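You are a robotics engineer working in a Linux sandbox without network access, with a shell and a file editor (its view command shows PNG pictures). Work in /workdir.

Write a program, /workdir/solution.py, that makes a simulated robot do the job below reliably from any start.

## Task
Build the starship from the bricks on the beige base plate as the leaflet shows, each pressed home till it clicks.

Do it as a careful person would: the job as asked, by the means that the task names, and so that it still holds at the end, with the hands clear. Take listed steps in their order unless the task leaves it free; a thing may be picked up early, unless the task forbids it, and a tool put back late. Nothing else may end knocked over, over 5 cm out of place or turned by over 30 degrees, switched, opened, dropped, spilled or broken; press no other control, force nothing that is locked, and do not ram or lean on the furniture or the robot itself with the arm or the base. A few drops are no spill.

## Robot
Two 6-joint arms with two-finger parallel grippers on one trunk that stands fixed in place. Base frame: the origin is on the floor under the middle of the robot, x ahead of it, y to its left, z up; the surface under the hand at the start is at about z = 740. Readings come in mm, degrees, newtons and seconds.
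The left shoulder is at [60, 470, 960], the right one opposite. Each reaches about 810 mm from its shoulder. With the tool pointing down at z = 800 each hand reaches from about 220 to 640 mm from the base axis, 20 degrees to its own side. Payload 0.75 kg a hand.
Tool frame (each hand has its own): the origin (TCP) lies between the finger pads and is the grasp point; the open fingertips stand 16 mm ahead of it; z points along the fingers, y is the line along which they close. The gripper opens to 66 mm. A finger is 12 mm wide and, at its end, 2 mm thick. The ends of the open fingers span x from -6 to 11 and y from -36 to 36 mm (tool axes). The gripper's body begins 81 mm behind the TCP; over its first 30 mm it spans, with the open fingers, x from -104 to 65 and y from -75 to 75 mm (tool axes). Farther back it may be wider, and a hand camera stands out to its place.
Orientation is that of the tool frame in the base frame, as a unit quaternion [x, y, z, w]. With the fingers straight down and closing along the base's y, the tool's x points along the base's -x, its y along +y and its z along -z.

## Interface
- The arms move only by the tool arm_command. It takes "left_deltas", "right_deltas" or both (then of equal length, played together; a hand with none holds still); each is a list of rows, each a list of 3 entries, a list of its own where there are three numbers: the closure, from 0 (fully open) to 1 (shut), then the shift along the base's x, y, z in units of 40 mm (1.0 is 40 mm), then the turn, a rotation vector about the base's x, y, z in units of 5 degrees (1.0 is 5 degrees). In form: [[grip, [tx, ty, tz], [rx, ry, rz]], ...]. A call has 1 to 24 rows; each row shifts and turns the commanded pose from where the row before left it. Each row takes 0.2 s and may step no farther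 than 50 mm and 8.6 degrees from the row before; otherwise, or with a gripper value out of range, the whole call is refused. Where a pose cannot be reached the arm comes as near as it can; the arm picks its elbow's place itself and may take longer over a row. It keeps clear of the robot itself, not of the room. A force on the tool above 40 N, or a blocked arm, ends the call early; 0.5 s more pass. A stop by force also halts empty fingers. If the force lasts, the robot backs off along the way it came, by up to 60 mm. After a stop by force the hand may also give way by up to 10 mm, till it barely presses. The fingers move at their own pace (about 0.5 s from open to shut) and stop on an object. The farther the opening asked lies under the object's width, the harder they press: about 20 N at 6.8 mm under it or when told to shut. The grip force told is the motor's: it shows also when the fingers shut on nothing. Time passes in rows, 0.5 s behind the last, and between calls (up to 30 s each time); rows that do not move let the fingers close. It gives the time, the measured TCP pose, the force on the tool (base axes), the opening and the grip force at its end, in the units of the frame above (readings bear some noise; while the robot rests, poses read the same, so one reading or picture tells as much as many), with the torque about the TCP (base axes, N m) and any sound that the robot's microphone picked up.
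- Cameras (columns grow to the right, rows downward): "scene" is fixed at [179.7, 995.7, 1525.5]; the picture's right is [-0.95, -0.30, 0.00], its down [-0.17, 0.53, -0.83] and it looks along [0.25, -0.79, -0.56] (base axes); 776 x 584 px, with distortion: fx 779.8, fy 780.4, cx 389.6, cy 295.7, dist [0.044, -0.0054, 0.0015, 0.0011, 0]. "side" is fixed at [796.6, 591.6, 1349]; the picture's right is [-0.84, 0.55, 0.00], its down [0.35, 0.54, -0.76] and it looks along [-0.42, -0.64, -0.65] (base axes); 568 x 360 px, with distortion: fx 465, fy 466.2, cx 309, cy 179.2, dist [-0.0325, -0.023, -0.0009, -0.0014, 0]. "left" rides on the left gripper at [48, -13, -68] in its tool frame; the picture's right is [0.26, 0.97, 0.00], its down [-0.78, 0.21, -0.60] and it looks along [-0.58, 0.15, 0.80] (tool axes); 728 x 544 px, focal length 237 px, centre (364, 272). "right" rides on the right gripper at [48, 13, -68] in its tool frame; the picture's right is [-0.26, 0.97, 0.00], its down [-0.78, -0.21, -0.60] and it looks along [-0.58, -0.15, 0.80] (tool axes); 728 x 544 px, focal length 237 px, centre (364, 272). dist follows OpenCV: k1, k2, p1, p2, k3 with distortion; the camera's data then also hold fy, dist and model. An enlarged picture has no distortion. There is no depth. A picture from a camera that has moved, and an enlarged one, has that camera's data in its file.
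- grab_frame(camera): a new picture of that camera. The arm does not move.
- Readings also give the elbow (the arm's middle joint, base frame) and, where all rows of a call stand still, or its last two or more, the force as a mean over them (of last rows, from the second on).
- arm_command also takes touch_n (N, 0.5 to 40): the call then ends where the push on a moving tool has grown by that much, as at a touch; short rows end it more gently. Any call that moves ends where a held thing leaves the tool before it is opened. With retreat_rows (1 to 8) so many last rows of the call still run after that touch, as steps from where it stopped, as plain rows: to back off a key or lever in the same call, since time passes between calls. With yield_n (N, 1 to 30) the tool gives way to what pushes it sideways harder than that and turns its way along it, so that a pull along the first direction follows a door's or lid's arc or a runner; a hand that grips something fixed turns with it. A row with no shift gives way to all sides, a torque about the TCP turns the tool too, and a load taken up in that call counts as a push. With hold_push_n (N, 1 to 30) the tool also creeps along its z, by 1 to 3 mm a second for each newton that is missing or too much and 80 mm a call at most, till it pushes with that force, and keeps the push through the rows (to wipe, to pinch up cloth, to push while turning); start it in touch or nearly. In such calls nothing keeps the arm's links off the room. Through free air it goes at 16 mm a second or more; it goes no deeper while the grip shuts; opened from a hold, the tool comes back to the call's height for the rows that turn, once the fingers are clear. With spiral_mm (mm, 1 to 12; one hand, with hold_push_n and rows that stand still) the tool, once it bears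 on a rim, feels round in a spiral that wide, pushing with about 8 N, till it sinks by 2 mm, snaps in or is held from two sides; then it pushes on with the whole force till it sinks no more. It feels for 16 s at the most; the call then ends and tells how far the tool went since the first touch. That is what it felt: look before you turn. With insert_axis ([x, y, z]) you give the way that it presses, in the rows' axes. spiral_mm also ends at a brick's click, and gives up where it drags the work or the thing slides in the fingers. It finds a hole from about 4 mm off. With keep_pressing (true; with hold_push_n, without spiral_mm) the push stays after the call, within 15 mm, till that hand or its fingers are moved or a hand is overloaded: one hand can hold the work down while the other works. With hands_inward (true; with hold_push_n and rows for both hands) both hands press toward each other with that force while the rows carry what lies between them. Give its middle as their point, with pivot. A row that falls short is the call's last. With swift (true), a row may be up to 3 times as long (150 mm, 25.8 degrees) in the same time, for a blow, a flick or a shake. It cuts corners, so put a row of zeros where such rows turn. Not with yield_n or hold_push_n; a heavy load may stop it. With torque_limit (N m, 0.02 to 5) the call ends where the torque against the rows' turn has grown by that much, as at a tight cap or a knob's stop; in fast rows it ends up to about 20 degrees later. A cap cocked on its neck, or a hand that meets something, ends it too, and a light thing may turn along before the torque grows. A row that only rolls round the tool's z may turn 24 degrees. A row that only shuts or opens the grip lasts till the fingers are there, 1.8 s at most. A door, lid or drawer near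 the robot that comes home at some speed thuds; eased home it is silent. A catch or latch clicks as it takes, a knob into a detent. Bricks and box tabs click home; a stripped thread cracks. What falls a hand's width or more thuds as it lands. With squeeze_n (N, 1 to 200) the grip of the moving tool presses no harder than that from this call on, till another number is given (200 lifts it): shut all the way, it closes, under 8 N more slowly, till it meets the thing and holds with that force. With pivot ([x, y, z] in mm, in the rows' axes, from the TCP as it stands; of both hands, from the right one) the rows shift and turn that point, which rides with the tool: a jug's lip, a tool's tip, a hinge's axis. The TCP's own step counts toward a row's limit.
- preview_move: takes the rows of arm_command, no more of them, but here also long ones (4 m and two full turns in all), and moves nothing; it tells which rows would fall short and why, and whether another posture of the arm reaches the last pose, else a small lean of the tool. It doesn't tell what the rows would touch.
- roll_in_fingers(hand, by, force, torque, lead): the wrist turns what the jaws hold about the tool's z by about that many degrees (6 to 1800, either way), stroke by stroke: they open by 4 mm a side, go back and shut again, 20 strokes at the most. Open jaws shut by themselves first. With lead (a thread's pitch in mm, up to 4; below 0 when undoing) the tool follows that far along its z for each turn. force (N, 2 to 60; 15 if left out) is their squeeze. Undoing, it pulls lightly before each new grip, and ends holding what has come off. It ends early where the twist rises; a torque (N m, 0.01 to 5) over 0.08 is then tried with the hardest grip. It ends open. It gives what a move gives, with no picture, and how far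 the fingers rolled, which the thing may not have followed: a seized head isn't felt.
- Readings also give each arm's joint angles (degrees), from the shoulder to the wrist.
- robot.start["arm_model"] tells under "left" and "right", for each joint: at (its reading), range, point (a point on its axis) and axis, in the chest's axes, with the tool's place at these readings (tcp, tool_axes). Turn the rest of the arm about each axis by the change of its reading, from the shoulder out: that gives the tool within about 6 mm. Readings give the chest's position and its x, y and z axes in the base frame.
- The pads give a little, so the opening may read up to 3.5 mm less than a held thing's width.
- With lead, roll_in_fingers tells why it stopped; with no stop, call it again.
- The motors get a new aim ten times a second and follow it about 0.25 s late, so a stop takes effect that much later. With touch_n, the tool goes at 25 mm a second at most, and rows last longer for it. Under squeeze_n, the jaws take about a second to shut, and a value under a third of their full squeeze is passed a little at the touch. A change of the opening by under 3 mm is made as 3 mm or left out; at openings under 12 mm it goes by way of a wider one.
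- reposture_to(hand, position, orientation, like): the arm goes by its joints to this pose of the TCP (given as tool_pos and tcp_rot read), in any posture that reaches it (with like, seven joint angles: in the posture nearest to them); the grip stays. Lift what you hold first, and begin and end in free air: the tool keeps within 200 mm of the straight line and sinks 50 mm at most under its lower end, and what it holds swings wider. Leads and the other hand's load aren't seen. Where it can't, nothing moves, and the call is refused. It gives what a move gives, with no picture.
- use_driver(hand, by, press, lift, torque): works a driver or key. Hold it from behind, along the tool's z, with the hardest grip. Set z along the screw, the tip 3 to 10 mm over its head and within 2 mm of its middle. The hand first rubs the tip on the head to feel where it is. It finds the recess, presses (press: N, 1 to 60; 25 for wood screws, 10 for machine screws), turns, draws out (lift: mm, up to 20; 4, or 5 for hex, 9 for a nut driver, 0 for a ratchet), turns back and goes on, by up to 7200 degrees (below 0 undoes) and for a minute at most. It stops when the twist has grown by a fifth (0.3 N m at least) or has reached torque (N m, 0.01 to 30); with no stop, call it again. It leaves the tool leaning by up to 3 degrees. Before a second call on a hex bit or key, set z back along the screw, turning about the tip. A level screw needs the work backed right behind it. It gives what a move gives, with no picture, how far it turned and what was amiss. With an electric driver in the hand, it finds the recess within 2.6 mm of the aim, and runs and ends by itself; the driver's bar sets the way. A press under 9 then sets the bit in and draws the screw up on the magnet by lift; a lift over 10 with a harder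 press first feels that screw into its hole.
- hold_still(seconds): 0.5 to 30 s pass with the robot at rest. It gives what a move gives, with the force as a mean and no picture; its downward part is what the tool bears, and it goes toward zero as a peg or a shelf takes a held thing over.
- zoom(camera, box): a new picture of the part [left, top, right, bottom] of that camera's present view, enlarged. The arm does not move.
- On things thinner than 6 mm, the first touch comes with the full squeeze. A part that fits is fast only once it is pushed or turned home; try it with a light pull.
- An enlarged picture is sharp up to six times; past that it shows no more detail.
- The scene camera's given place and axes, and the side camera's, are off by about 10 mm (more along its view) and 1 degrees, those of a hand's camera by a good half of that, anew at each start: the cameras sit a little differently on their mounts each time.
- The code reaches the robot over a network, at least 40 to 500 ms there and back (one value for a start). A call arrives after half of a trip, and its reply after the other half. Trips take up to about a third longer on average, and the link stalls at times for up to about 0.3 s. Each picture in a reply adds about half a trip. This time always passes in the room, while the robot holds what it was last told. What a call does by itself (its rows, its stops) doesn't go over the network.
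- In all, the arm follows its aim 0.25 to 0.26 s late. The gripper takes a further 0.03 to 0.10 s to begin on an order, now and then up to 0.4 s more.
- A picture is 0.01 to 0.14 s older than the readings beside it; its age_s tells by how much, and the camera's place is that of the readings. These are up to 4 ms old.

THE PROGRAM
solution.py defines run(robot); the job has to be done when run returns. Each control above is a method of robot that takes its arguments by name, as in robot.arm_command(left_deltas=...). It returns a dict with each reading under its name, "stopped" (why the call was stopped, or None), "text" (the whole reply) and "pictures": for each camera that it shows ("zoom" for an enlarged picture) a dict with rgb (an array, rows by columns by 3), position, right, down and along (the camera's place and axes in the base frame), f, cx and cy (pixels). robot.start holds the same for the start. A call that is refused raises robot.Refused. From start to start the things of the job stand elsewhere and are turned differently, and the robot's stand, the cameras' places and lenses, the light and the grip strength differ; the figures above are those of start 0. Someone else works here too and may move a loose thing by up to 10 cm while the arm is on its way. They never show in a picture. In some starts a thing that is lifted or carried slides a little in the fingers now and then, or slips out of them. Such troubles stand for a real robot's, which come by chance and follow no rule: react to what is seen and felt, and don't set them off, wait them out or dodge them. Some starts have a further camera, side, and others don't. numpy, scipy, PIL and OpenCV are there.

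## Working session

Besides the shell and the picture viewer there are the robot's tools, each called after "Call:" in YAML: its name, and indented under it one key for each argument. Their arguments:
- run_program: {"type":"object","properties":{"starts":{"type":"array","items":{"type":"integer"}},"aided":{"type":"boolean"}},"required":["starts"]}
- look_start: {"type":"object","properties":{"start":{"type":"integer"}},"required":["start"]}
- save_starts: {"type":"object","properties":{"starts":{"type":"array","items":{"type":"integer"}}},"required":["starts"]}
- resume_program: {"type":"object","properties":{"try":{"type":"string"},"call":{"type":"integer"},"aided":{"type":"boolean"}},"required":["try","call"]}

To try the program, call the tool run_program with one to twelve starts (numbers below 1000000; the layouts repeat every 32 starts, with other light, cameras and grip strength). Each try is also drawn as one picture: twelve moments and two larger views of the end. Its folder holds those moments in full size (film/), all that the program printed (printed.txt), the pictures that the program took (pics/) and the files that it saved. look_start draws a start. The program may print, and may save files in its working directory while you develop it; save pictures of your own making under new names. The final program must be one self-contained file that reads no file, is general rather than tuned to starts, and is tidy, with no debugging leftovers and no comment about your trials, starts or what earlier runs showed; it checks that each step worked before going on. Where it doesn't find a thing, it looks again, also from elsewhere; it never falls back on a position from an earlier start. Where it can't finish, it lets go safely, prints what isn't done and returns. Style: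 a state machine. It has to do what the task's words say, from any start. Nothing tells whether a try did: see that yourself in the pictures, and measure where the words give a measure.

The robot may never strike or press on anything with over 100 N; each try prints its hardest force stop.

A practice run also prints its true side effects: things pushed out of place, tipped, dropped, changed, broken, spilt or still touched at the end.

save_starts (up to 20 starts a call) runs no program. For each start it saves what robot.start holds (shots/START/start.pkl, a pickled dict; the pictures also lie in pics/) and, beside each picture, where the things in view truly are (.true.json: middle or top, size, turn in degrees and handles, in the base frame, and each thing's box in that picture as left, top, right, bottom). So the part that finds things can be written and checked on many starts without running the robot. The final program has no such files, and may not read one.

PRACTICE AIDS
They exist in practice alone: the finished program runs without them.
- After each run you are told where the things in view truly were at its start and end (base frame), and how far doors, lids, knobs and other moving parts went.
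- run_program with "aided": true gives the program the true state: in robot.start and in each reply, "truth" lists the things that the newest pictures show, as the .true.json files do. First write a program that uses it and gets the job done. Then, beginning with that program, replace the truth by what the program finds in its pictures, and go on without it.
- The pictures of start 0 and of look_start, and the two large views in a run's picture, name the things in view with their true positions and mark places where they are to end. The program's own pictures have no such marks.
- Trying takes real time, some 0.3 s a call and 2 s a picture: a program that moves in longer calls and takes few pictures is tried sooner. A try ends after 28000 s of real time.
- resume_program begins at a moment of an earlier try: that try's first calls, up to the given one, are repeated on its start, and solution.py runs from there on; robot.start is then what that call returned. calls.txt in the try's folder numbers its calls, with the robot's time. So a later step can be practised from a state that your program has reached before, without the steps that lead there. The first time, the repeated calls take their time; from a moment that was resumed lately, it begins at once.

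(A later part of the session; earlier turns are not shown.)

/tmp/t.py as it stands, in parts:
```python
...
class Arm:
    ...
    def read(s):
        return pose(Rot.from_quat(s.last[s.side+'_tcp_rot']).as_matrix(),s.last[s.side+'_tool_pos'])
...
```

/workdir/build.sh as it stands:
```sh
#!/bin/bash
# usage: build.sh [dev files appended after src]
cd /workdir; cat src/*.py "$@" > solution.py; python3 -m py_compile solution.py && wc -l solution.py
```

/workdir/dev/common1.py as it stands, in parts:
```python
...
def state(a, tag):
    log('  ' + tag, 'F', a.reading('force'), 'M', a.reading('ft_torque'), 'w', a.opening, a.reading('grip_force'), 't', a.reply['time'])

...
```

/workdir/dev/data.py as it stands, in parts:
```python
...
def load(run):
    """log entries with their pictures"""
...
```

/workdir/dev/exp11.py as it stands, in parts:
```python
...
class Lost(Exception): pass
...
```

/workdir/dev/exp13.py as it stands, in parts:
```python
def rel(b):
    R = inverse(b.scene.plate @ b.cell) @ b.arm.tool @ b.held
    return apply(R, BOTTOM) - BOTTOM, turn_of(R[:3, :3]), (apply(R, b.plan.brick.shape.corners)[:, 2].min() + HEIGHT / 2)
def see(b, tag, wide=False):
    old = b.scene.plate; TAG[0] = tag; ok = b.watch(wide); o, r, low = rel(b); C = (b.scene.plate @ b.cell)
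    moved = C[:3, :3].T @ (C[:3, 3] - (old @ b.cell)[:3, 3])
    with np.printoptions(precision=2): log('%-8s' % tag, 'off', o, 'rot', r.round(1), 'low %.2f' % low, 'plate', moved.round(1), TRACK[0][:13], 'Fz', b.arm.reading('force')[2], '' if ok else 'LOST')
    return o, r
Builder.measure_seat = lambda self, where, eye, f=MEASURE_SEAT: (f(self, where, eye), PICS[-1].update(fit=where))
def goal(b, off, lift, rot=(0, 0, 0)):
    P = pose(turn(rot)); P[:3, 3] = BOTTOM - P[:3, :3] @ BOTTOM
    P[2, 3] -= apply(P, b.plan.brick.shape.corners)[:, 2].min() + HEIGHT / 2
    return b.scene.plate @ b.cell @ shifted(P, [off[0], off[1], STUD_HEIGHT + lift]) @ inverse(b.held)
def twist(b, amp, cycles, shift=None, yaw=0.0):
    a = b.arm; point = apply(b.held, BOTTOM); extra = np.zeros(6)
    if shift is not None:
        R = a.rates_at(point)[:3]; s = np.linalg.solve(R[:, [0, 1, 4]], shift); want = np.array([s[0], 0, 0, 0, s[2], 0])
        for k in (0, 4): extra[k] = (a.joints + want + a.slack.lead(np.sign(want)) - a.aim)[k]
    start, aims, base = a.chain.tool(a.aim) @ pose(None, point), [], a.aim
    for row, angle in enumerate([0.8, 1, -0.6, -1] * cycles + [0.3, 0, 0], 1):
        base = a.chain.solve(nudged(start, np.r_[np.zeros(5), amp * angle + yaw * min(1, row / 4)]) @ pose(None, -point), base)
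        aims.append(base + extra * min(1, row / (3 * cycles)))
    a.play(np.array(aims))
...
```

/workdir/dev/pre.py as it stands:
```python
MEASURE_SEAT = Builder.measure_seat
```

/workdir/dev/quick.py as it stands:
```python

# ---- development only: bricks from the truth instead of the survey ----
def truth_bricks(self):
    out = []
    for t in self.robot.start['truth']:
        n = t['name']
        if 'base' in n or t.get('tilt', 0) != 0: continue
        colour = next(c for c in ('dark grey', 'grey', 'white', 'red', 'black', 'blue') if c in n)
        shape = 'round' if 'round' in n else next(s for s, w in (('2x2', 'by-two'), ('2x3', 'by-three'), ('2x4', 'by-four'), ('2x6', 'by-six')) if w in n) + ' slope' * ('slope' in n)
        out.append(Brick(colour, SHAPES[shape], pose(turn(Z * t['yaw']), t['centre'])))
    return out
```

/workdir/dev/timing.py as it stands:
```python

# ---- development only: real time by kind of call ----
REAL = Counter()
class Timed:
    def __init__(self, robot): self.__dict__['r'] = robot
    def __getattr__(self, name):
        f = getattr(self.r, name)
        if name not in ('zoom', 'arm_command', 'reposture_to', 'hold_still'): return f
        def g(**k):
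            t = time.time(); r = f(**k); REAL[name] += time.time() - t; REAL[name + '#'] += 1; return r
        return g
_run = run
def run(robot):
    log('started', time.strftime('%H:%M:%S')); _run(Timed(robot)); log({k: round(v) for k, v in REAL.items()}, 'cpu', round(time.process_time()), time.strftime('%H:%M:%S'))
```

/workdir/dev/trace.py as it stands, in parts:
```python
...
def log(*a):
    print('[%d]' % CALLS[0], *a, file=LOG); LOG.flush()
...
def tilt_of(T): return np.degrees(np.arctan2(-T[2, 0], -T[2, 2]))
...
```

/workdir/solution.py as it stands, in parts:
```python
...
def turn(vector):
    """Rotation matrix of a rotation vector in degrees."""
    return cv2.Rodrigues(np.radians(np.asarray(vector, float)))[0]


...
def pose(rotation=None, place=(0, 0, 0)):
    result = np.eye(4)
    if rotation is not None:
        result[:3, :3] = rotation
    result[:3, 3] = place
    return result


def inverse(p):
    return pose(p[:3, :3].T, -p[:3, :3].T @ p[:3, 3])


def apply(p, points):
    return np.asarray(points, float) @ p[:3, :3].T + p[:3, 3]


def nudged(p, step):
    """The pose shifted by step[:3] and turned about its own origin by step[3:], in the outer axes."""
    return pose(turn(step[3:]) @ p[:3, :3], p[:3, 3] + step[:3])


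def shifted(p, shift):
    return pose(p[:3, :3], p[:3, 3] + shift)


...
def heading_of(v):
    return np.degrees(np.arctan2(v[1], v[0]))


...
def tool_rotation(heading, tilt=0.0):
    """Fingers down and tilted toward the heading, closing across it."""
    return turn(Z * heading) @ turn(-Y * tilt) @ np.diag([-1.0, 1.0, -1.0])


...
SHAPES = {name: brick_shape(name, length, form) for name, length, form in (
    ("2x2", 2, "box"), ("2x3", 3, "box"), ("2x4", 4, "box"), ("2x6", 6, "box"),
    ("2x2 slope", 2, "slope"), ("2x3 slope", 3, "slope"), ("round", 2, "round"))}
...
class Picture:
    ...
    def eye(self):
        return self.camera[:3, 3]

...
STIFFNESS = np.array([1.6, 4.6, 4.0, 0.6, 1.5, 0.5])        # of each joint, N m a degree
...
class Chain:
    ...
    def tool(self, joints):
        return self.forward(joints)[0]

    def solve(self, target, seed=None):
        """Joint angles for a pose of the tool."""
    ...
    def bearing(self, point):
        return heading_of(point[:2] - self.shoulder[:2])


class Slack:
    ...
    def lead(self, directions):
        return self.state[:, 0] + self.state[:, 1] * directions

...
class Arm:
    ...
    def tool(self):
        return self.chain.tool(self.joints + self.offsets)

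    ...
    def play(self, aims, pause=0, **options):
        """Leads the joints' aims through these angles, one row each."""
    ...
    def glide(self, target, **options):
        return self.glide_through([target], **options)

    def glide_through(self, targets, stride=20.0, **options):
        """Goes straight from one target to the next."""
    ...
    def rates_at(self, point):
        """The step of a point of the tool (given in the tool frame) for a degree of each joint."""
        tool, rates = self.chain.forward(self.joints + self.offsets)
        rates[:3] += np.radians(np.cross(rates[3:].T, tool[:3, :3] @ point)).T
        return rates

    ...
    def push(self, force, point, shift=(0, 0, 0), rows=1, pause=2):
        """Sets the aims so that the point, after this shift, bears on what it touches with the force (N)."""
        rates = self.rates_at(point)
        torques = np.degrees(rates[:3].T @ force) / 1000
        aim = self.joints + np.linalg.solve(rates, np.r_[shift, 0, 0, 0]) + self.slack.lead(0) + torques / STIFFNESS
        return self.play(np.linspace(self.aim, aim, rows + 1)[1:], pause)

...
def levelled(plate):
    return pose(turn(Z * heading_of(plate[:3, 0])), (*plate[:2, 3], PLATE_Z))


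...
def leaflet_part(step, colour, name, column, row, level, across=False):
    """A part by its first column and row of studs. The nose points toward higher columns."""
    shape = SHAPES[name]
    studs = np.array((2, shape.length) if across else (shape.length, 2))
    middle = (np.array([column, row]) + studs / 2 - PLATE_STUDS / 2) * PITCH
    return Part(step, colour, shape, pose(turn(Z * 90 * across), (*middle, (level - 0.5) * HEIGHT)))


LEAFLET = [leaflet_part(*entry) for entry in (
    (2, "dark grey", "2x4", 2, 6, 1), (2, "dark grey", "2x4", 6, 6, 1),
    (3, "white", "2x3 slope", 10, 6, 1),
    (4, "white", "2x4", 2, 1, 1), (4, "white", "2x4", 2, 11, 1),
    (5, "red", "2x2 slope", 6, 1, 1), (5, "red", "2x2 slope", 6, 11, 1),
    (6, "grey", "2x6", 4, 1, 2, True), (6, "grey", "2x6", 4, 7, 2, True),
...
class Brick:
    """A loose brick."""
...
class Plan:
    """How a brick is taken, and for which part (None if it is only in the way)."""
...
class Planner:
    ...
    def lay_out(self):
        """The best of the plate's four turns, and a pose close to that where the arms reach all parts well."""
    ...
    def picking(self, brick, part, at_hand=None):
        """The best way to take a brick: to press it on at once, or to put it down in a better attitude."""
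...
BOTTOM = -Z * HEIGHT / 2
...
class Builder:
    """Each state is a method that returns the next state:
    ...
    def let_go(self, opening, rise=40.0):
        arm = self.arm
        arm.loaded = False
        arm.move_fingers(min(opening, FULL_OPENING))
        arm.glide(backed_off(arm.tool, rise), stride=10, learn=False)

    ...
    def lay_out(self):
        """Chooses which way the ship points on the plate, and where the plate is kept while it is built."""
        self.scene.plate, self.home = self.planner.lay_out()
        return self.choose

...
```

```bash
cd /workdir; python3 - <<'E'
s=open('dev/exp13.py').read()
head=s[:s.index('def twist(')]
head=head.replace("    return o, r\n","    if not ok: raise Lost\n    return o, r\nclass Lost(Exception): pass\n")
head=head.replace("    return apply(R, BOTTOM) - BOTTOM, turn_of","    return apply(R, PIVOT) - PIVOT, turn_of").replace("P[:3, 3] = BOTTOM - P[:3, :3] @ BOTTOM","P[:3, 3] = PIVOT - P[:3, :3] @ PIVOT")
body='''
PIVOT = BOTTOM.copy()
def drag(b, shift, force, rows=4):
    a = b.arm; point = apply(b.held, PIVOT); R = a.rates_at(point)[:3]; C = (b.scene.plate @ b.cell)[:3, :3]
    s = np.linalg.solve(R[:, [0, 1, 4]], C @ np.r_[shift, 0]) ; s = np.linalg.solve(R[:2][:, [0, 4]], (C @ np.r_[shift, 0])[:2]); want = np.array([s[0], 0, 0, 0, s[1], 0])
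    rest = a.joints + a.slack.lead(0) + np.degrees(R.T @ (-Z * force)) / 1000 / STIFFNESS
    if force < 0: rest = a.aim.copy(); rest[[0, 4]] = a.joints[[0, 4]]
    goal_ = rest + want + a.slack.state[:, 1] * np.sign(want); before = a.joints.copy()
    a.play(np.array([rest, *np.linspace(rest, goal_, rows + 1)[1:]]), 1)
    log('      hand', C.T @ R @ (a.joints - before), 'meant', C.T @ R @ want, 'joints', np.round(100 * (a.joints - before)))
def twist(b, amp, yaw):
    a = b.arm; point = apply(b.held, PIVOT); start, aims, base = a.chain.tool(a.aim) @ pose(None, point), [], a.aim
    for angle in (0.8, 1, -0.6, -1, 0.3, 0, 0):
        base = a.chain.solve(nudged(start, np.r_[np.zeros(5), amp * angle + yaw]) @ pose(None, -point), base); aims.append(base)
    a.play(np.array(aims))
def engaged(o, r): return np.linalg.norm(o[:2]) < 0.45 and o[2] < 1.45 and abs(r[2]) < 1.2
COUNT = [0]
def experiment(b):
    a = b.arm; shape = b.plan.brick.shape; COUNT[0] += 1; c = np.zeros(2); rng = np.random.default_rng(int(b.scene.plate[1, 3] + 999) + COUNT[0])
    log('=====', shape.name, 'heading', round(heading_of(-a.tool[:3, 0])), 'cell', round(heading_of((b.scene.plate @ b.cell)[:3, 0])), 'bearing', round(a.chain.bearing(b.scene.plate[:3, 3])), 'tilt', round(tilt_of(a.tool)))
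    if COUNT[0] == 1:
        PIVOT[:] = BOTTOM; C = (b.scene.plate @ b.cell)[:3, :3]; t = (C.T @ turn(Z * (a.chain.bearing(b.scene.plate[:3, 3]) + 90)) @ X)[:2]
        a.glide_through([goal(b, (-3, -3), 8), goal(b, (-3, -3), -2.5)], stride=3.5, learn=False); see(b, 'FLAT')
        for k, f in enumerate((-1, 3, 0)): drag(b, 2.5 * t * (-1) ** k, f); see(b, ' drag%d' % f)
    for trial in range(4):
        s = rng.choice([-1, 1], 2); roll, pitch = [(10, 7), (14, 4), (8, 8)][(COUNT[0] + trial) % 3]; force = (2, 0, 4)[rng.integers(3)]
        PIVOT[:] = BOTTOM + np.r_[s * (shape.high[:2] - 3), 0]; rot = np.array([-roll * s[1], pitch * s[0], 0])
        a.glide(shifted(a.tool, Z * 6), stride=4, pause=0, learn=False); a.glide(goal(b, 1.2 * s + c, 9, rot), pause=1)
        a.glide(goal(b, 1.2 * s + c, -3.5, rot), stride=3, learn=False); log('   signs', s); o, r = see(b, 'TILT', True)
        c = c - 0.6 * np.clip(o[:2] - 1.2 * s, -3, 3)
        if (o[:2] * s).min() < -0.4 or (o[:2] * s).max() > 3.5: continue
        for k in range(3):
            if np.abs(o[:2]).max() < 0.35 or (o[:2] * s).min() < -0.5: break
            drag(b, -s * (np.maximum(o[:2] * s, 0) + 1.0), force); o, r = see(b, ' drag%d' % force)
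        if np.abs(o[:2]).max() > 0.8: continue
        now = a.tool @ b.held; P = apply(now, PIVOT); back = -(now[:3, :3] @ r)
        def at(t):
            R = turn(back * t); return pose(R, P - R @ P - Z * 3.5) @ now @ inverse(b.held)
        a.glide_through([at(t) for t in (0.0, 0.25, 0.5, 0.75, 1)], learn=False); o, r = see(b, ' level')
        if not engaged(o, r) and np.linalg.norm(o[:2]) < 1: twist(b, 3, -r[2]); o, r = see(b, ' twist')
        if engaged(o, r): break
    PIVOT[:] = BOTTOM
    if engaged(o, r):
        log('ENGAGED'); point = apply(b.held, BOTTOM); clicks = a.clicks
        for force in (14, 20, 28):
            a.push(-Z * force, point, pause=0); start, base, aims = a.chain.tool(a.aim) @ pose(None, point), a.aim, []
            for angle in (1.5, 3, 0, -3, -1.5, 0, 0):
                base = a.chain.solve(start @ pose(turn(X * angle)) @ pose(None, -point), base); aims.append(base)
            a.play(np.array(aims)); see(b, ' rock%d' % force)
            if a.clicks > clicks: break
        a.push(-Z * 3, point); b.scene.built.append(b.plan.part); b.let_go(24); return b.choose if COUNT[0] < 3 else None
    b.let_go(24)
PARTS = [leaflet_part(1, 'white', '2x4', 5, 6, 1), leaflet_part(1, 'white', '2x4', 5, 1, 1), leaflet_part(1, 'white', '2x3', 5, 11, 1)]
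LEAFLET += PARTS
def _survey(self):
    self.scene.board = True; self.scene.bricks = truth_bricks(self); self.scene.plate = levelled(self.scene.plate)
    self.scene.plate, self.home = self.planner.lay_out(); return self.choose
def _choose(self):
    part = PARTS[COUNT[0]]; self.tries.clear()
    plans = [self.planner.picking(k, part) for k in self.scene.bricks if k.shape is part.shape and k.colour in ('white', 'red')]
    self.plan = min(plans, key=lambda p: p.cost); return self.inspect if self.plan.cost < 12 else None
Builder.survey, Builder.choose = _survey, _choose
Builder.land = lambda self: experiment(self)
Builder.search = Builder.set_down = lambda self: None
TIME_LIMIT = 420
'''
open('dev/exp14.py','w').write(head+body)
open('dev/dry.py','w').write('''
import pickle,os,sys,types
os.chdir('/tmp'); src=open('/workdir/solution.py').read(); m=types.ModuleType('s'); sys.modules['s']=m; exec(compile(src,'s','exec'),m.__dict__); globals().update({k:v for k,v in m.__dict__.items() if k[:2]!='__'})
st=pickle.load(open('/workdir/shots/6/start.pkl','rb'))
class R:
    start=st; t=0
    def arm_command(self,**k): R.t+=3; return dict(st,stopped=None,time=R.t)
b=Builder(R()); B[0]=b; b.scene.plate=pose(None,(460,0,752.2)); b.cell=LEAFLET[0].cell; b.held=inverse(pose(tool_rotation(0),(0,0,14)))
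b.plan=Plan(b.arm,Brick('white',SHAPES['2x4'],np.eye(4)),LEAFLET[0],None,None,0,0,False)
Builder.watch=lambda s,w=False:True
''')
E
./build.sh dev/pre.py dev/trace.py dev/quick.py dev/exp14.py dev/timing.py; (cat dev/dry.py; echo "
seq=iter([(np.array([.0,.0,1.7]),np.array([1.,1,1]),1)]*4+[(np.array([.38,.38,1.7]),np.array([1.,1,1]),1)]*5+[(np.array([.1,.1,1.]),np.array([1.,1,1]),1)]*30)
m.rel=lambda b:next(seq)
experiment(b); print(open('log.txt').read()[-900:])") | python3 -
```

```text
2377 solution.py
1 
[15]       hand [0. 0. 0.] meant [ 1.  -1.4 -0.1] joints [0. 0. 0. 0. 0. 0.]
[15]  drag4   off [0.38 0.38 1.7 ] rot [1. 1. 1.] low 1.00 plate [0. 0. 0.]  Fz 1.1 
[16]       hand [0. 0. 0.] meant [ 1.  -1.4 -0.1] joints [0. 0. 0. 0. 0. 0.]
[16]  drag4   off [0.38 0.38 1.7 ] rot [1. 1. 1.] low 1.00 plate [0. 0. 0.]  Fz 1.1 
[17]  level   off [0.38 0.38 1.7 ] rot [1. 1. 1.] low 1.00 plate [0. 0. 0.]  Fz 1.1 
[18]  twist   off [0.1 0.1 1. ] rot [1. 1. 1.] low 1.00 plate [0. 0. 0.]  Fz 1.1 
[18] ENGAGED
[19]    push 14.0 F [-0.4, 0.0, 1.1]
[20]  rock14  off [0.1 0.1 1. ] rot [1. 1. 1.] low 1.00 plate [0. 0. 0.]  Fz 1.1 
[21]    push 20.0 F [-0.4, 0.0, 1.1]
[22]  rock20  off [0.1 0.1 1. ] rot [1. 1. 1.] low 1.00 plate [0. 0. 0.]  Fz 1.1 
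[23]    push 28.0 F [-0.4, 0.0, 1.1]
[24]  rock28  off [0.1 0.1 1. ] rot [1. 1. 1.] low 1.00 plate [0. 0. 0.]  Fz 1.1 
[25]    push 3.0 F [-0.4, 0.0, 1.1]
```

Call:
run_program:
  starts: [6,13,7]
  aided: true

```text
start 6: the program ran to its end; ended at 196 s after 139 calls; force stops 0; side effects: courier is still touched; picture: runs/026_start6/film.png
truly, at the start (base frame, mm): beige base plate middle [462.0, -41.0, 751.0], turned -88.0 degrees; dark grey two-by-four brick middle [351.0, 30.0, 755.0], turned 168.0 degrees; dark grey two-by-four brick middle [304.0, -25.0, 746.0], turned 137.0 degrees; white two-by-three sloped brick middle [282.0, -96.0, 746.0], turned -95.0 degrees; white two-by-four brick middle [429.0, -128.0, 755.0], turned 148.0 degrees; white two-by-four brick middle [577.0, -314.0, 755.0], turned 68.0 degrees; red two-by-two sloped brick middle [429.0, 124.0, 755.0], turned -92.0 degrees; red two-by-two sloped brick middle [569.0, -98.0, 755.0], turned 144.0 degrees; grey two-by-six brick middle [500.0, -217.0, 755.0], turned 46.0 degrees; grey two-by-six brick middle [488.0, 145.0, 755.0], turned 2.0 degrees; black two-by-two brick middle [427.0, 171.0, 755.0], turned -90.0 degrees; white two-by-three brick middle [425.0, -338.0, 755.0], turned -131.0 degrees; white two-by-two sloped brick middle [297.0, 237.0, 746.0], turned -52.0 degrees; black round brick middle [446.0, -421.0, 746.0], turned 35.0 degrees; black round brick middle [480.0, 188.0, 755.0], turned 95.0 degrees; red two-by-four brick middle [515.0, 318.0, 746.0], turned -69.0 degrees
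truly, at the end (base frame, mm): beige base plate middle [456.0, -45.0, 751.0], turned -89.0 degrees; dark grey two-by-four brick middle [351.0, 30.0, 755.0], turned 168.0 degrees; dark grey two-by-four brick middle [304.0, -25.0, 746.0], turned 137.0 degrees; white two-by-three sloped brick middle [282.0, -96.0, 746.0], turned -95.0 degrees; white two-by-four brick middle [457.0, -85.0, 758.0], turned -179.0 degrees; white two-by-four brick middle [456.0, -45.0, 758.0], turned 1.0 degrees; red two-by-two sloped brick middle [429.0, 124.0, 755.0], turned -92.0 degrees; red two-by-two sloped brick middle [569.0, -98.0, 755.0], turned 144.0 degrees; grey two-by-six brick middle [500.0, -217.0, 755.0], turned 46.0 degrees; grey two-by-six brick middle [488.0, 145.0, 755.0], turned 2.0 degrees; black two-by-two brick middle [427.0, 171.0, 755.0], turned -90.0 degrees; white two-by-three brick middle [424.0, -336.0, 786.0], turned -131.0 degrees; white two-by-two sloped brick middle [297.0, 237.0, 746.0], turned -52.0 degrees; black round brick middle [446.0, -421.0, 746.0], turned 35.0 degrees; black round brick middle [480.0, 188.0, 755.0], turned 95.0 degrees; red two-by-four brick middle [515.0, 318.0, 746.0], turned -69.0 degrees
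CRASH om = self.scene.free_spots()
                   ~~~~~~~~~~~~~~~~~~~~~^^
  File "solution.py", line 1388, in free_spots
    free = np.uint8(~(self.taken() | self.clutter | self.rim))
                      ~~~~~~~~~~~~~^~~~~~~~~~~~~~
TypeError: unsupported operand type(s) for |: 'bool' and 'NoneType'

built 2 t=195 real=383 grasp=3 missed=0 set_down=0 dropped=0 search=0 land=0 rub=0 press=0 tamp=0 stop=0

start 13: the program ran to its end; ended at 151 s after 88 calls; force stops 0; side effects: none; picture: runs/026_start13/film.png
truly, at the start (base frame, mm): beige base plate middle [467.0, -60.0, 751.0], turned -102.0 degrees; dark grey two-by-four brick middle [340.0, -38.0, 755.0], turned -11.0 degrees; dark grey two-by-four brick middle [636.0, 65.0, 746.0], turned 90.0 degrees; white two-by-three sloped brick middle [287.0, -265.0, 746.0], turned -47.0 degrees; white two-by-four brick middle [530.0, -251.0, 755.0], turned 87.0 degrees; white two-by-four brick middle [585.0, -178.0, 755.0], turned 82.0 degrees; red two-by-two sloped brick middle [429.0, 124.0, 755.0], turned -92.0 degrees; red two-by-two sloped brick middle [281.0, -216.0, 746.0], turned -19.0 degrees; grey two-by-six brick middle [303.0, -119.0, 746.0], turned -85.0 degrees; grey two-by-six brick middle [483.0, 120.0, 755.0], turned 87.0 degrees; black two-by-two brick middle [427.0, 171.0, 755.0], turned -90.0 degrees; white two-by-three brick middle [533.0, -307.0, 755.0], turned -31.0 degrees; white two-by-two sloped brick middle [517.0, 160.0, 755.0], turned -99.0 degrees; black round brick middle [324.0, -386.0, 746.0], turned -85.0 degrees; black round brick middle [480.0, 188.0, 755.0], turned 95.0 degrees; red two-by-four brick middle [554.0, 40.0, 755.0], turned -175.0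 degrees
truly, at the end (base frame, mm): beige base plate middle [468.0, -58.0, 751.0], turned -102.0 degrees; dark grey two-by-four brick middle [340.0, -38.0, 755.0], turned -11.0 degrees; dark grey two-by-four brick middle [636.0, 65.0, 746.0], turned 90.0 degrees; white two-by-three sloped brick middle [287.0, -265.0, 746.0], turned -47.0 degrees; white two-by-four brick middle [469.0, -57.0, 760.0], turned 78.0 degrees; white two-by-four brick middle [585.0, -178.0, 755.0], turned 82.0 degrees; red two-by-two sloped brick middle [429.0, 124.0, 755.0], turned -92.0 degrees; red two-by-two sloped brick middle [281.0, -216.0, 746.0], turned -19.0 degrees; grey two-by-six brick middle [303.0, -119.0, 746.0], turned -85.0 degrees; grey two-by-six brick middle [483.0, 120.0, 755.0], turned 87.0 degrees; black two-by-two brick middle [427.0, 171.0, 755.0], turned -90.0 degrees; white two-by-three brick middle [533.0, -307.0, 755.0], turned -31.0 degrees; white two-by-two sloped brick middle [517.0, 160.0, 755.0], turned -99.0 degrees; black round brick middle [324.0, -386.0, 746.0], turned -85.0 degrees; black round brick middle [480.0, 188.0, 755.0], turned 95.0 degrees; red two-by-four brick middle [554.0, 40.0, 755.0], turned -175.0 degrees
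built 0 t=151 real=242 grasp=1 missed=0 set_down=0 dropped=0 search=0 land=0 rub=0 press=0 tamp=0 stop=0

start 7: the program ran to its end; ended at 145 s after 84 calls; force stops 0; side effects: none; picture: runs/026_start7/film.png
truly, at the start (base frame, mm): beige base plate middle [462.0, -40.0, 751.0], turned -88.0 degrees; dark grey two-by-four brick middle [293.0, 98.0, 746.0], turned -68.0 degrees; dark grey two-by-four brick middle [482.0, 48.0, 755.0], turned -172.0 degrees; white two-by-three sloped brick middle [523.0, -229.0, 755.0], turned -148.0 degrees; white two-by-four brick middle [586.0, -395.0, 746.0], turned 37.0 degrees; white two-by-four brick middle [350.0, -77.0, 755.0], turned -169.0 degrees; red two-by-two sloped brick middle [449.0, 121.0, 755.0], turned 10.0 degrees; red two-by-two sloped brick middle [377.0, -21.0, 755.0], turned -19.0 degrees; grey two-by-six brick middle [516.0, -426.0, 746.0], turned -175.0 degrees; grey two-by-six brick middle [483.0, 120.0, 755.0], turned 87.0 degrees; black two-by-two brick middle [415.0, 162.0, 755.0], turned -124.0 degrees; white two-by-three brick middle [346.0, -133.0, 755.0], turned 18.0 degrees; white two-by-two sloped brick middle [487.0, 356.0, 746.0], turned 112.0 degrees; black round brick middle [460.0, -281.0, 755.0], turned 156.0 degrees; black round brick middle [480.0, 188.0, 755.0], turned 95.0 degrees; red two-by-four brick middle [422.0, 352.0, 746.0], turned 6.0 degrees
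truly, at the end (base frame, mm): beige base plate middle [462.0, -40.0, 751.0], turned -88.0 degrees; dark grey two-by-four brick middle [293.0, 98.0, 746.0], turned -68.0 degrees; dark grey two-by-four brick middle [482.0, 48.0, 755.0], turned -172.0 degrees; white two-by-three sloped brick middle [523.0, -229.0, 755.0], turned -148.0 degrees; white two-by-four brick middle [586.0, -395.0, 746.0], turned 37.0 degrees; white two-by-four brick middle [459.0, -46.0, 760.0], turned -178.0 degrees; red two-by-two sloped brick middle [449.0, 121.0, 755.0], turned 10.0 degrees; red two-by-two sloped brick middle [377.0, -21.0, 755.0], turned -19.0 degrees; grey two-by-six brick middle [516.0, -426.0, 746.0], turned -175.0 degrees; grey two-by-six brick middle [483.0, 120.0, 755.0], turned 87.0 degrees; black two-by-two brick middle [415.0, 162.0, 755.0], turned -124.0 degrees; white two-by-three brick middle [346.0, -133.0, 755.0], turned 18.0 degrees; white two-by-two sloped brick middle [487.0, 356.0, 746.0], turned 112.0 degrees; black round brick middle [460.0, -281.0, 755.0], turned 156.0 degrees; black round brick middle [480.0, 188.0, 755.0], turned 95.0 degrees; red two-by-four brick middle [422.0, 352.0, 746.0], turned 6.0 degrees
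built 0 t=144 real=159 grasp=1 missed=0 set_down=0 dropped=0 search=0 land=0 rub=0 press=0 tamp=0 stop=0
```

```bash
cd /workdir; for s in 6 13 7; do echo; sed -n '/=====/,$p' runs/026_start$s/log.txt | grep -v -E "push|GRASP|WEIGH|INSPECT|APPROACH|settle|  id |CHOOSE" | sed 's/ pl 0/ 0/; s/  */ /g' | cut -c1-130; done
```

```text
[51] ===== 2x4 heading 2 cell 2 bearing 46 tilt 9
[53] FLAT off [-3.16 -2.4 1.81] rot [-0.3 -0. -0.1] low 1.77 plate [0.5 0. 0.2] 0.81 0.98 Fz 7.1 
[54] hand [ 0. 0.3 -0.5] meant [-1.8 1.8 -0. ] joints [ 7. -2. 16. -18. -28. 31.]
[55] drag-1 off [-3.15 -2.41 1.65] rot [-0.2 0.4 -0.3] low 1.51 plate [ 0.1 0.3 -0.1] 0.81 0.98 Fz 7.2 
[56] hand [-0.3 0.1 -0. ] meant [ 1.8 -1.8 0. ] joints [ 4. 1. -2. -3. 7. 24.]
[57] drag3 off [-3.16 -2.37 1.62] rot [-0.1 0.4 -0.4] low 1.50 plate [-0.2 -0.1 -0. ] 0.81 0.98 Fz 2.5 
[58] hand [-1.6 1.9 0.1] meant [-1.8 1.8 -0. ] joints [21. 2. -7. 10. 3. 12.]
[59] drag0 off [-4.87 -0.71 1.68] rot [ 0.1 0.5 -0.4] low 1.54 plate [-0.1 -0.3 0.1] 0.80 0.98 Fz -1.4 
[62] signs [-1 -1]
[63] TILT off [-0.63 -0.46 0.13] rot [15. -5.7 0.2] low -0.95 plate [ 0.2 -0.5 0.7] 0.79 0.91 Fz 7.3 
[64] hand [ 0.2 0.2 -0.2] meant [1.6 1.5 0.6] joints [ 6. 8. -13. -24. 8. 29.]
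[65] drag2 off [-0.72 -0.47 0.32] rot [14.7 -5.3 -0. ] low -0.72 plate [-0.1 -0.1 -0.1] 0.79 0.88 Fz 0.1 
[66] hand [1. 1.1 0.1] meant [1.7 1.5 0.6] joints [ -2. 7. -7. 15. -34. -24.]
[67] drag2 off [0.41 0.15 0.57] rot [14.7 -5.7 -0.1] low -0.48 plate [-0.3 0.3 0. ] 0.79 0.89 Fz 0.6 
[68] hand [ 0.2 0.4 -0.1] meant [1. 1. 0.4] joints [ 7. 6. -7. -26. -4. 34.]
[69] drag2 off [0.43 0.16 0.56] rot [14.8 -5.8 -0.1] low -0.50 plate [0.2 0.3 0.2] 0.78 0.90 Fz -0.5 
[71] level off [0.02 0.07 1.37] rot [-0.3 1.1 -0.2] low 0.76 plate [ 0.4 0.9 -1. ] 0.81 0.98 Fz 4.3 
[71] ENGAGED
[74] rock14 off [0.05 0.03 0.54] rot [ 0.1 1.2 -0.1] low 0.19 plate [-1.1 -1.3 -0.1] 0.81 0.98 Fz 13.3 
[77] hold True 0.78 [-0. 0. -0.7 0.6 -0.2 0.1] w 14.4 32.7
[77] rock20 off [0.02 0.03 0.18] rot [-0. 1.3 -0.1] low -0.18 plate [-1.9 -1.7 0.2] 0.81 0.98 Fz 16.3 
[78] HEARD click
[80] hold True 0.76 [-0.3 -0. -1.5 0.4 -1.3 -0.1] w 14.4 32.6
[80] rock28 off [ 0.05 0.02 -0.08] rot [ 0. 0.4 -0.1] low -0.21 plate [-2.4 -2.6 -0.1] 0.80 0.98 Fz 23.2 
[94] hold True 0.84 [-0.4 0. -0.8 -0.6 -0.5 0. ] w 14.4 32.9
[96] ===== 2x4 heading 0 cell -179 bearing 46 tilt 0
[99] signs [-1 1]
[100] TILT off [-1.2 1.55 0.59] rot [-8.3 -6.5 0.2] low -0.18 plate [-0.6 -0.4 0.1] 0.80 0.94 Fz 4.7 
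[101] hand [ 0.1 -0.3 -0.1] meant [ 2.2 -2.6 0. ] joints [ 3. 0. 1. -2. -5. -9.]
[102] drag4 off [-1.15 1.44 0.59] rot [-8.5 -6.9 0.3] low -0.21 plate [ 0. -0.2 -0.2] 0.83 0.83 Fz 3.1 
[103] hand [ 0.1 -0.1 0.2] meant [ 2.1 -2.4 0. ] joints [ 2. -1. -1. -4. 4. -17.]
[104] drag4 off [-1.14 1.42 0.63] rot [-8.5 -6.8 0.5] low -0.17 plate [-0.2 -0. 0. ] 0.84 0.84 Fz 4.5 
[105] hand [ 0.2 -0.2 0.2] meant [ 2.1 -2.4 0. ] joints [ 3. -4. 5. -1. -4. 1.]
[106] drag4 off [-1.15 1.4 0.62] rot [-8.5 -6.8 0.6] low -0.18 plate [-0.1 -0. -0.1] 0.83 0.84 Fz 5.1 
[109] signs [-1 1]
[110] TILT off [-1.42 0.85 0.32] rot [-10.3 -6.2 0.1] low -0.53 plate [-0.5 -0.3 0.1] 0.81 0.95 Fz 8.3 
[111] hand [ 2.9 -2.5 0. ] meant [ 2.4 -1.9 0. ] joints [38. -0. -1. 1. 13. 28.]
[112] drag0 off [-0.15 -0.14 0.6 ] rot [-10. -6.9 -0.3] low -0.28 plate [ 1.7 -1.2 0.3] 0.84 0.83 Fz -1.0 
[114] level off [-0.02 0.05 0.93] rot [ 0.2 -0.7 -0.2] low 0.86 plate [-1.2 -1.8 -0.2] 0.80 0.90 Fz 5.6 
[114] ENGAGED
[117] rock14 off [-0.18 -0.01 0.34] rot [-0.9 0.9 0.2] low -0.03 plate [ 0.2 0.2 -0. ] 0.80 0.90 Fz 10.8 
[119] HEARD click
[120] rock20 off [-0.21 -0.03 -0.3 ] rot [-0.8 1.1 0.1] low -0.71 plate [0.4 0.5 0.3] 0.80 0.89 Fz 16.2 
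[139] hold True 0.91 [ 0. -0. -0.4 0.1 0.9 -0.1] w 14.4 32.7
[139] Traceback (most recent call last):
 File "solution.py", line 2266, in run
 try: b.run()
 ~~~~~^^
 File "solution.py", line 1693, in run
 state = state()
 File "solution.py", line 2179, in g
 def g(self, *a, **k): return f(inner, self, *a, **k)
 ~^^^^^^^^^^^^^^^^^^^^^^
 File "solution.py", line 2258, in _
 r = inner(self)
 File "solution.py", line 2017, in weigh
 if cost > SET_DOWN and cost > self.planner.setting_down(arm, brick, self.held, plan.part)[0]:
 ~~~~~~~~~~~~~~~~~~~~~~~~~^^^^^^^^^^^^^^^^^^^^^^^^^^^^^^^^^^
 File "solution.py", line 2179, in g
 def g(self, *a, **k): return f(inner, self, *a, **k)
 ~^^^^^^^^^^^^^^^^^^^^^^
 File "solution.py", line 2242, in _
 r = inner(self, arm, *a); log(' setting_down %.1f' % r[0], r[1][:3, 3].round(), 'tilt %d heading %d' % (tilt_of(r[1]), heading_of
 File "solution.py", line 1616, in setting_down
 places, room = self.scene.free_spots()
 ~~~~~~~~~~~~~~~~~~~~~^^
 File "solution.py", line 1388, in free_spots
 free = np.uint8(~(self.taken() | self.clutter | self.rim))
 ~~~~~~~~~~~~~^~~~~~~~~~~~~~
TypeError: unsupported operand type(s) for |: 'bool' and 'NoneType'

[139] built 2 t=195 real=383 grasp=3 missed=0 set_down=0 dropped=0 search=0 land=0 rub=0 press=0 tamp=0 stop=0
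[139] {'reposture_to': 5, 'reposture_to#': 6, 'arm_command': 320, 'arm_command#': 84, 'zoom': 36, 'zoom#': 49} cpu 22 16:10:20

[52] ===== 2x4 heading 79 cell 79 bearing 46 tilt 9
[54] FLAT off [-0.64 -4.41 1.55] rot [ 0.7 -1.2 0.2] low 1.10 plate [ 0.9 -0.2 -0.1] 0.76 0.97 Fz 8.1 
[55] hand [-1.3 1.8 -0.1] meant [1.4 2.1 0. ] joints [ 6. -54. 111. 5. -61. -26.]
[56] drag-1 off [-0.99 -4.41 1.64] rot [0.3 0.6 0.4] low 1.44 plate [-0.3 0.2 0.1] 0.76 0.98 Fz 6.9 
[57] hand [-2.1 -0.8 -0. ] meant [-1.4 -2.1 -0. ] joints [-16. -16. 31. -5. 3. -9.]
[58] drag3 off [-1.24 -7.86 1.83] rot [0.2 0.8 0.3] low 1.57 plate [-0.6 0.5 0. ] 0.75 0.98 Fz 1.2 
[59] hand [1.7 1.6 4. ] meant [1.4 2.1 0. ] joints [ 30. -47. 15. -23. 8. 47.]
[60] drag0 off [ 1.67 -8.25 5.53] rot [-0. 0.8 0.2] low 5.30 plate [-0.1 0.1 0. ] 0.76 0.94 Fz 0.0 
[63] signs [-1 -1]
[64] TILT off [-0.62 -2.43 2.7 ] rot [14.8 -3. 0.4] low 1.77 plate [ 0.9 -0.7 -0.8] 0.75 0.80 Fz 7.8 
[65] hand [-1.5 1.2 0.4] meant [1.6 3.4 0. ] joints [ 20. -31. 44. -59. 8. 28.]
[66] drag4 off [-1.02 -3.36 2.42] rot [14.1 -3.1 0.2] low 1.53 plate [0.1 0.3 0.1] 0.76 0.97 Fz 1.8 
[67] hand [0.2 4. 1.2] meant [2. 4.4 0.1] joints [ 53. -45. 55. -61. 11. 30.]
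[68] drag4 off [ 0.16 -1.47 2.91] rot [14. -2.5 0.6] low 2.05 plate [ 0.3 -0. 0.2] 0.77 0.95 Fz 0.8 
[69] hand [-0.7 2.2 1.2] meant [1. 2.5 0. ] joints [ 32. -35. 38. -57. 17. 33.]
[70] drag4 off [ 0.48 -1.4 3.76] rot [13.7 -1.8 0.8] low 2.95 plate [ 0. -0.1 -0. ] 0.76 0.97 Fz 0.2 
[73] signs [ 1 -1]
[74] hold True 0.72 [ 0.4 0.1 -0.6 0.6 0.5 0.4] w 14.9 21.1
[74] TILT off [ 3.86 -3.58 2.72] rot [ 7. 8. -0.6] low 1.94 plate [ 0.2 -0.4 -0.1] 0.74 0.99 Fz 5.4 
[77] signs [-1 1]
[78] hold True 0.64 [-0.5 -0. 0.8 -0.7 -2.1 -0.6] w 14.9 20.3
[78] TILT off [-0.38 0.58 0.64] rot [-9.4 -9.2 1. ] low -0.33 plate [ 0.9 -0. 1.2] 0.75 0.92 Fz 7.9 
[79] hand [ 1.3 -0.7 3.2] meant [ 1.4 -1.6 0.6] joints [ -3. -31. -0. 18. -9. -0.]
[80] drag2 off [ 2.2 -2.22 3.88] rot [-9.6 -9.4 0.6] low 2.90 plate [-0.3 0. -0.1] 0.76 0.86 Fz 1.0 
[83] signs [-1 1]
[84] TILT off [-2. 0.42 1.12] rot [-13.6 -4.4 0.3] low 0.18 plate [0.1 0.4 0.3] 0.74 0.84 Fz 4.4 
[85] hand [ 3.3 -0.6 2.6] meant [ 3. -1.4 0.8] joints [ 5. -24. 8. 11. -76. 8.]
[86] drag2 off [ 2.22 -1.96 4.45] rot [-14.4 -4.9 0.1] low 3.45 plate [-0. -0. -0.1] 0.77 0.93 Fz 0.0 
[88] built 0 t=151 real=242 grasp=1 missed=0 set_down=0 dropped=0 search=0 land=0 rub=0 press=0 tamp=0 stop=0
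[88] {'reposture_to': 6, 'reposture_to#': 6, 'arm_command': 184, 'arm_command#': 50, 'zoom': 34, 'zoom#': 32} cpu 17 16:08:00

[54] ===== 2x4 heading 2 cell -178 bearing 47 tilt 9
[56] FLAT off [-6.52 -2.84 2.01] rot [-0. 0.1 -0. ] low 1.98 plate [-0.6 -0.6 -0.1] 0.75 0.98 Fz 6.3 
[57] hand [ 0. -0.1 0.1] meant [ 1.8 -1.8 -0. ] joints [ 3. 1. -5. -5. 6. 57.]
[58] drag-1 off [-6.54 -2.69 2.03] rot [ 0.1 -0. -0.5] low 2.01 plate [0.2 0.2 0. ] 0.75 0.98 Fz 6.1 
[59] hand [-3.2 0.1 1.5] meant [-1.8 1.8 0. ] joints [-25. 4. -35. 5. -10. -0.]
[60] drag3 off [-9.64 -2.62 3.34] rot [-0.5 0.2 -0.7] low 3.22 plate [-0.2 0. 0.1] 0.74 0.98 Fz -0.4 
[61] hand [ 0.7 -1.7 2.7] meant [ 1.8 -1.8 -0. ] joints [ 19. -8. -39. -7. 46. 4.]
[62] drag0 off [-9.32 -4.25 5.86] rot [-0.4 0.4 -0.6] low 5.68 plate [0.2 0.1 0. ] 0.74 0.98 Fz -0.4 
[65] signs [-1 -1]
[66] TILT off [-2.35 -1.97 39.97] rot [11.2 -1.8 0.5] low 39.29 plate [-1.5 -1.7 0.4] 0.73 0.99 Fz 4.4 
[67] hand [3.7 3.8 6.5] meant [3.3 3. 0. ] joints [ -1. -222. 318. 10. -11. -55.]
[68] drag0 off [ 1.08 1.7 46.86] rot [12.1 -2.2 0.9] low 46.12 plate [ 0.4 0.4 -0.3] 0.77 0.99 Fz -2.2 
[71] signs [-1 1]
[72] TILT off [-5.8 -2.35 13.13] rot [-8.6 -7.4 0.1] low 12.30 plate [ 0.6 1.2 -0.4] 0.72 0.98 Fz 1.5 
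[75] signs [-1 1]
[76] TILT off [-2.7 0.21 11.34] rot [-10.9 -5.9 0.6] low 10.47 plate [0.1 0.1 0.1] 0.73 0.98 Fz 2.3 
[77] hand [ 3.8 0.1 -0.5] meant [ 3.7 -1.2 -0.4] joints [ 21. -7. 15. 4. 61. -46.]
[78] drag2 off [ 1.11 -0.09 10.27] rot [-11. -5.8 1.5] low 9.40 plate [0.1 0. 0.2] 0.76 0.97 Fz -2.8 
[81] signs [-1 1]
[82] TILT off [4.14 4.66 2.68] rot [-13.7 -4.4 0.1] low 1.74 plate [-0.1 0.4 -0.3] 0.73 0.98 Fz 5.1 
[84] built 0 t=144 real=159 grasp=1 missed=0 set_down=0 dropped=0 search=0 land=0 rub=0 press=0 tamp=0 stop=0
[84] {'reposture_to': 6, 'reposture_to#': 6, 'arm_command': 112, 'arm_command#': 49, 'zoom': 23, 'zoom#': 29} cpu 16 16:06:37
```

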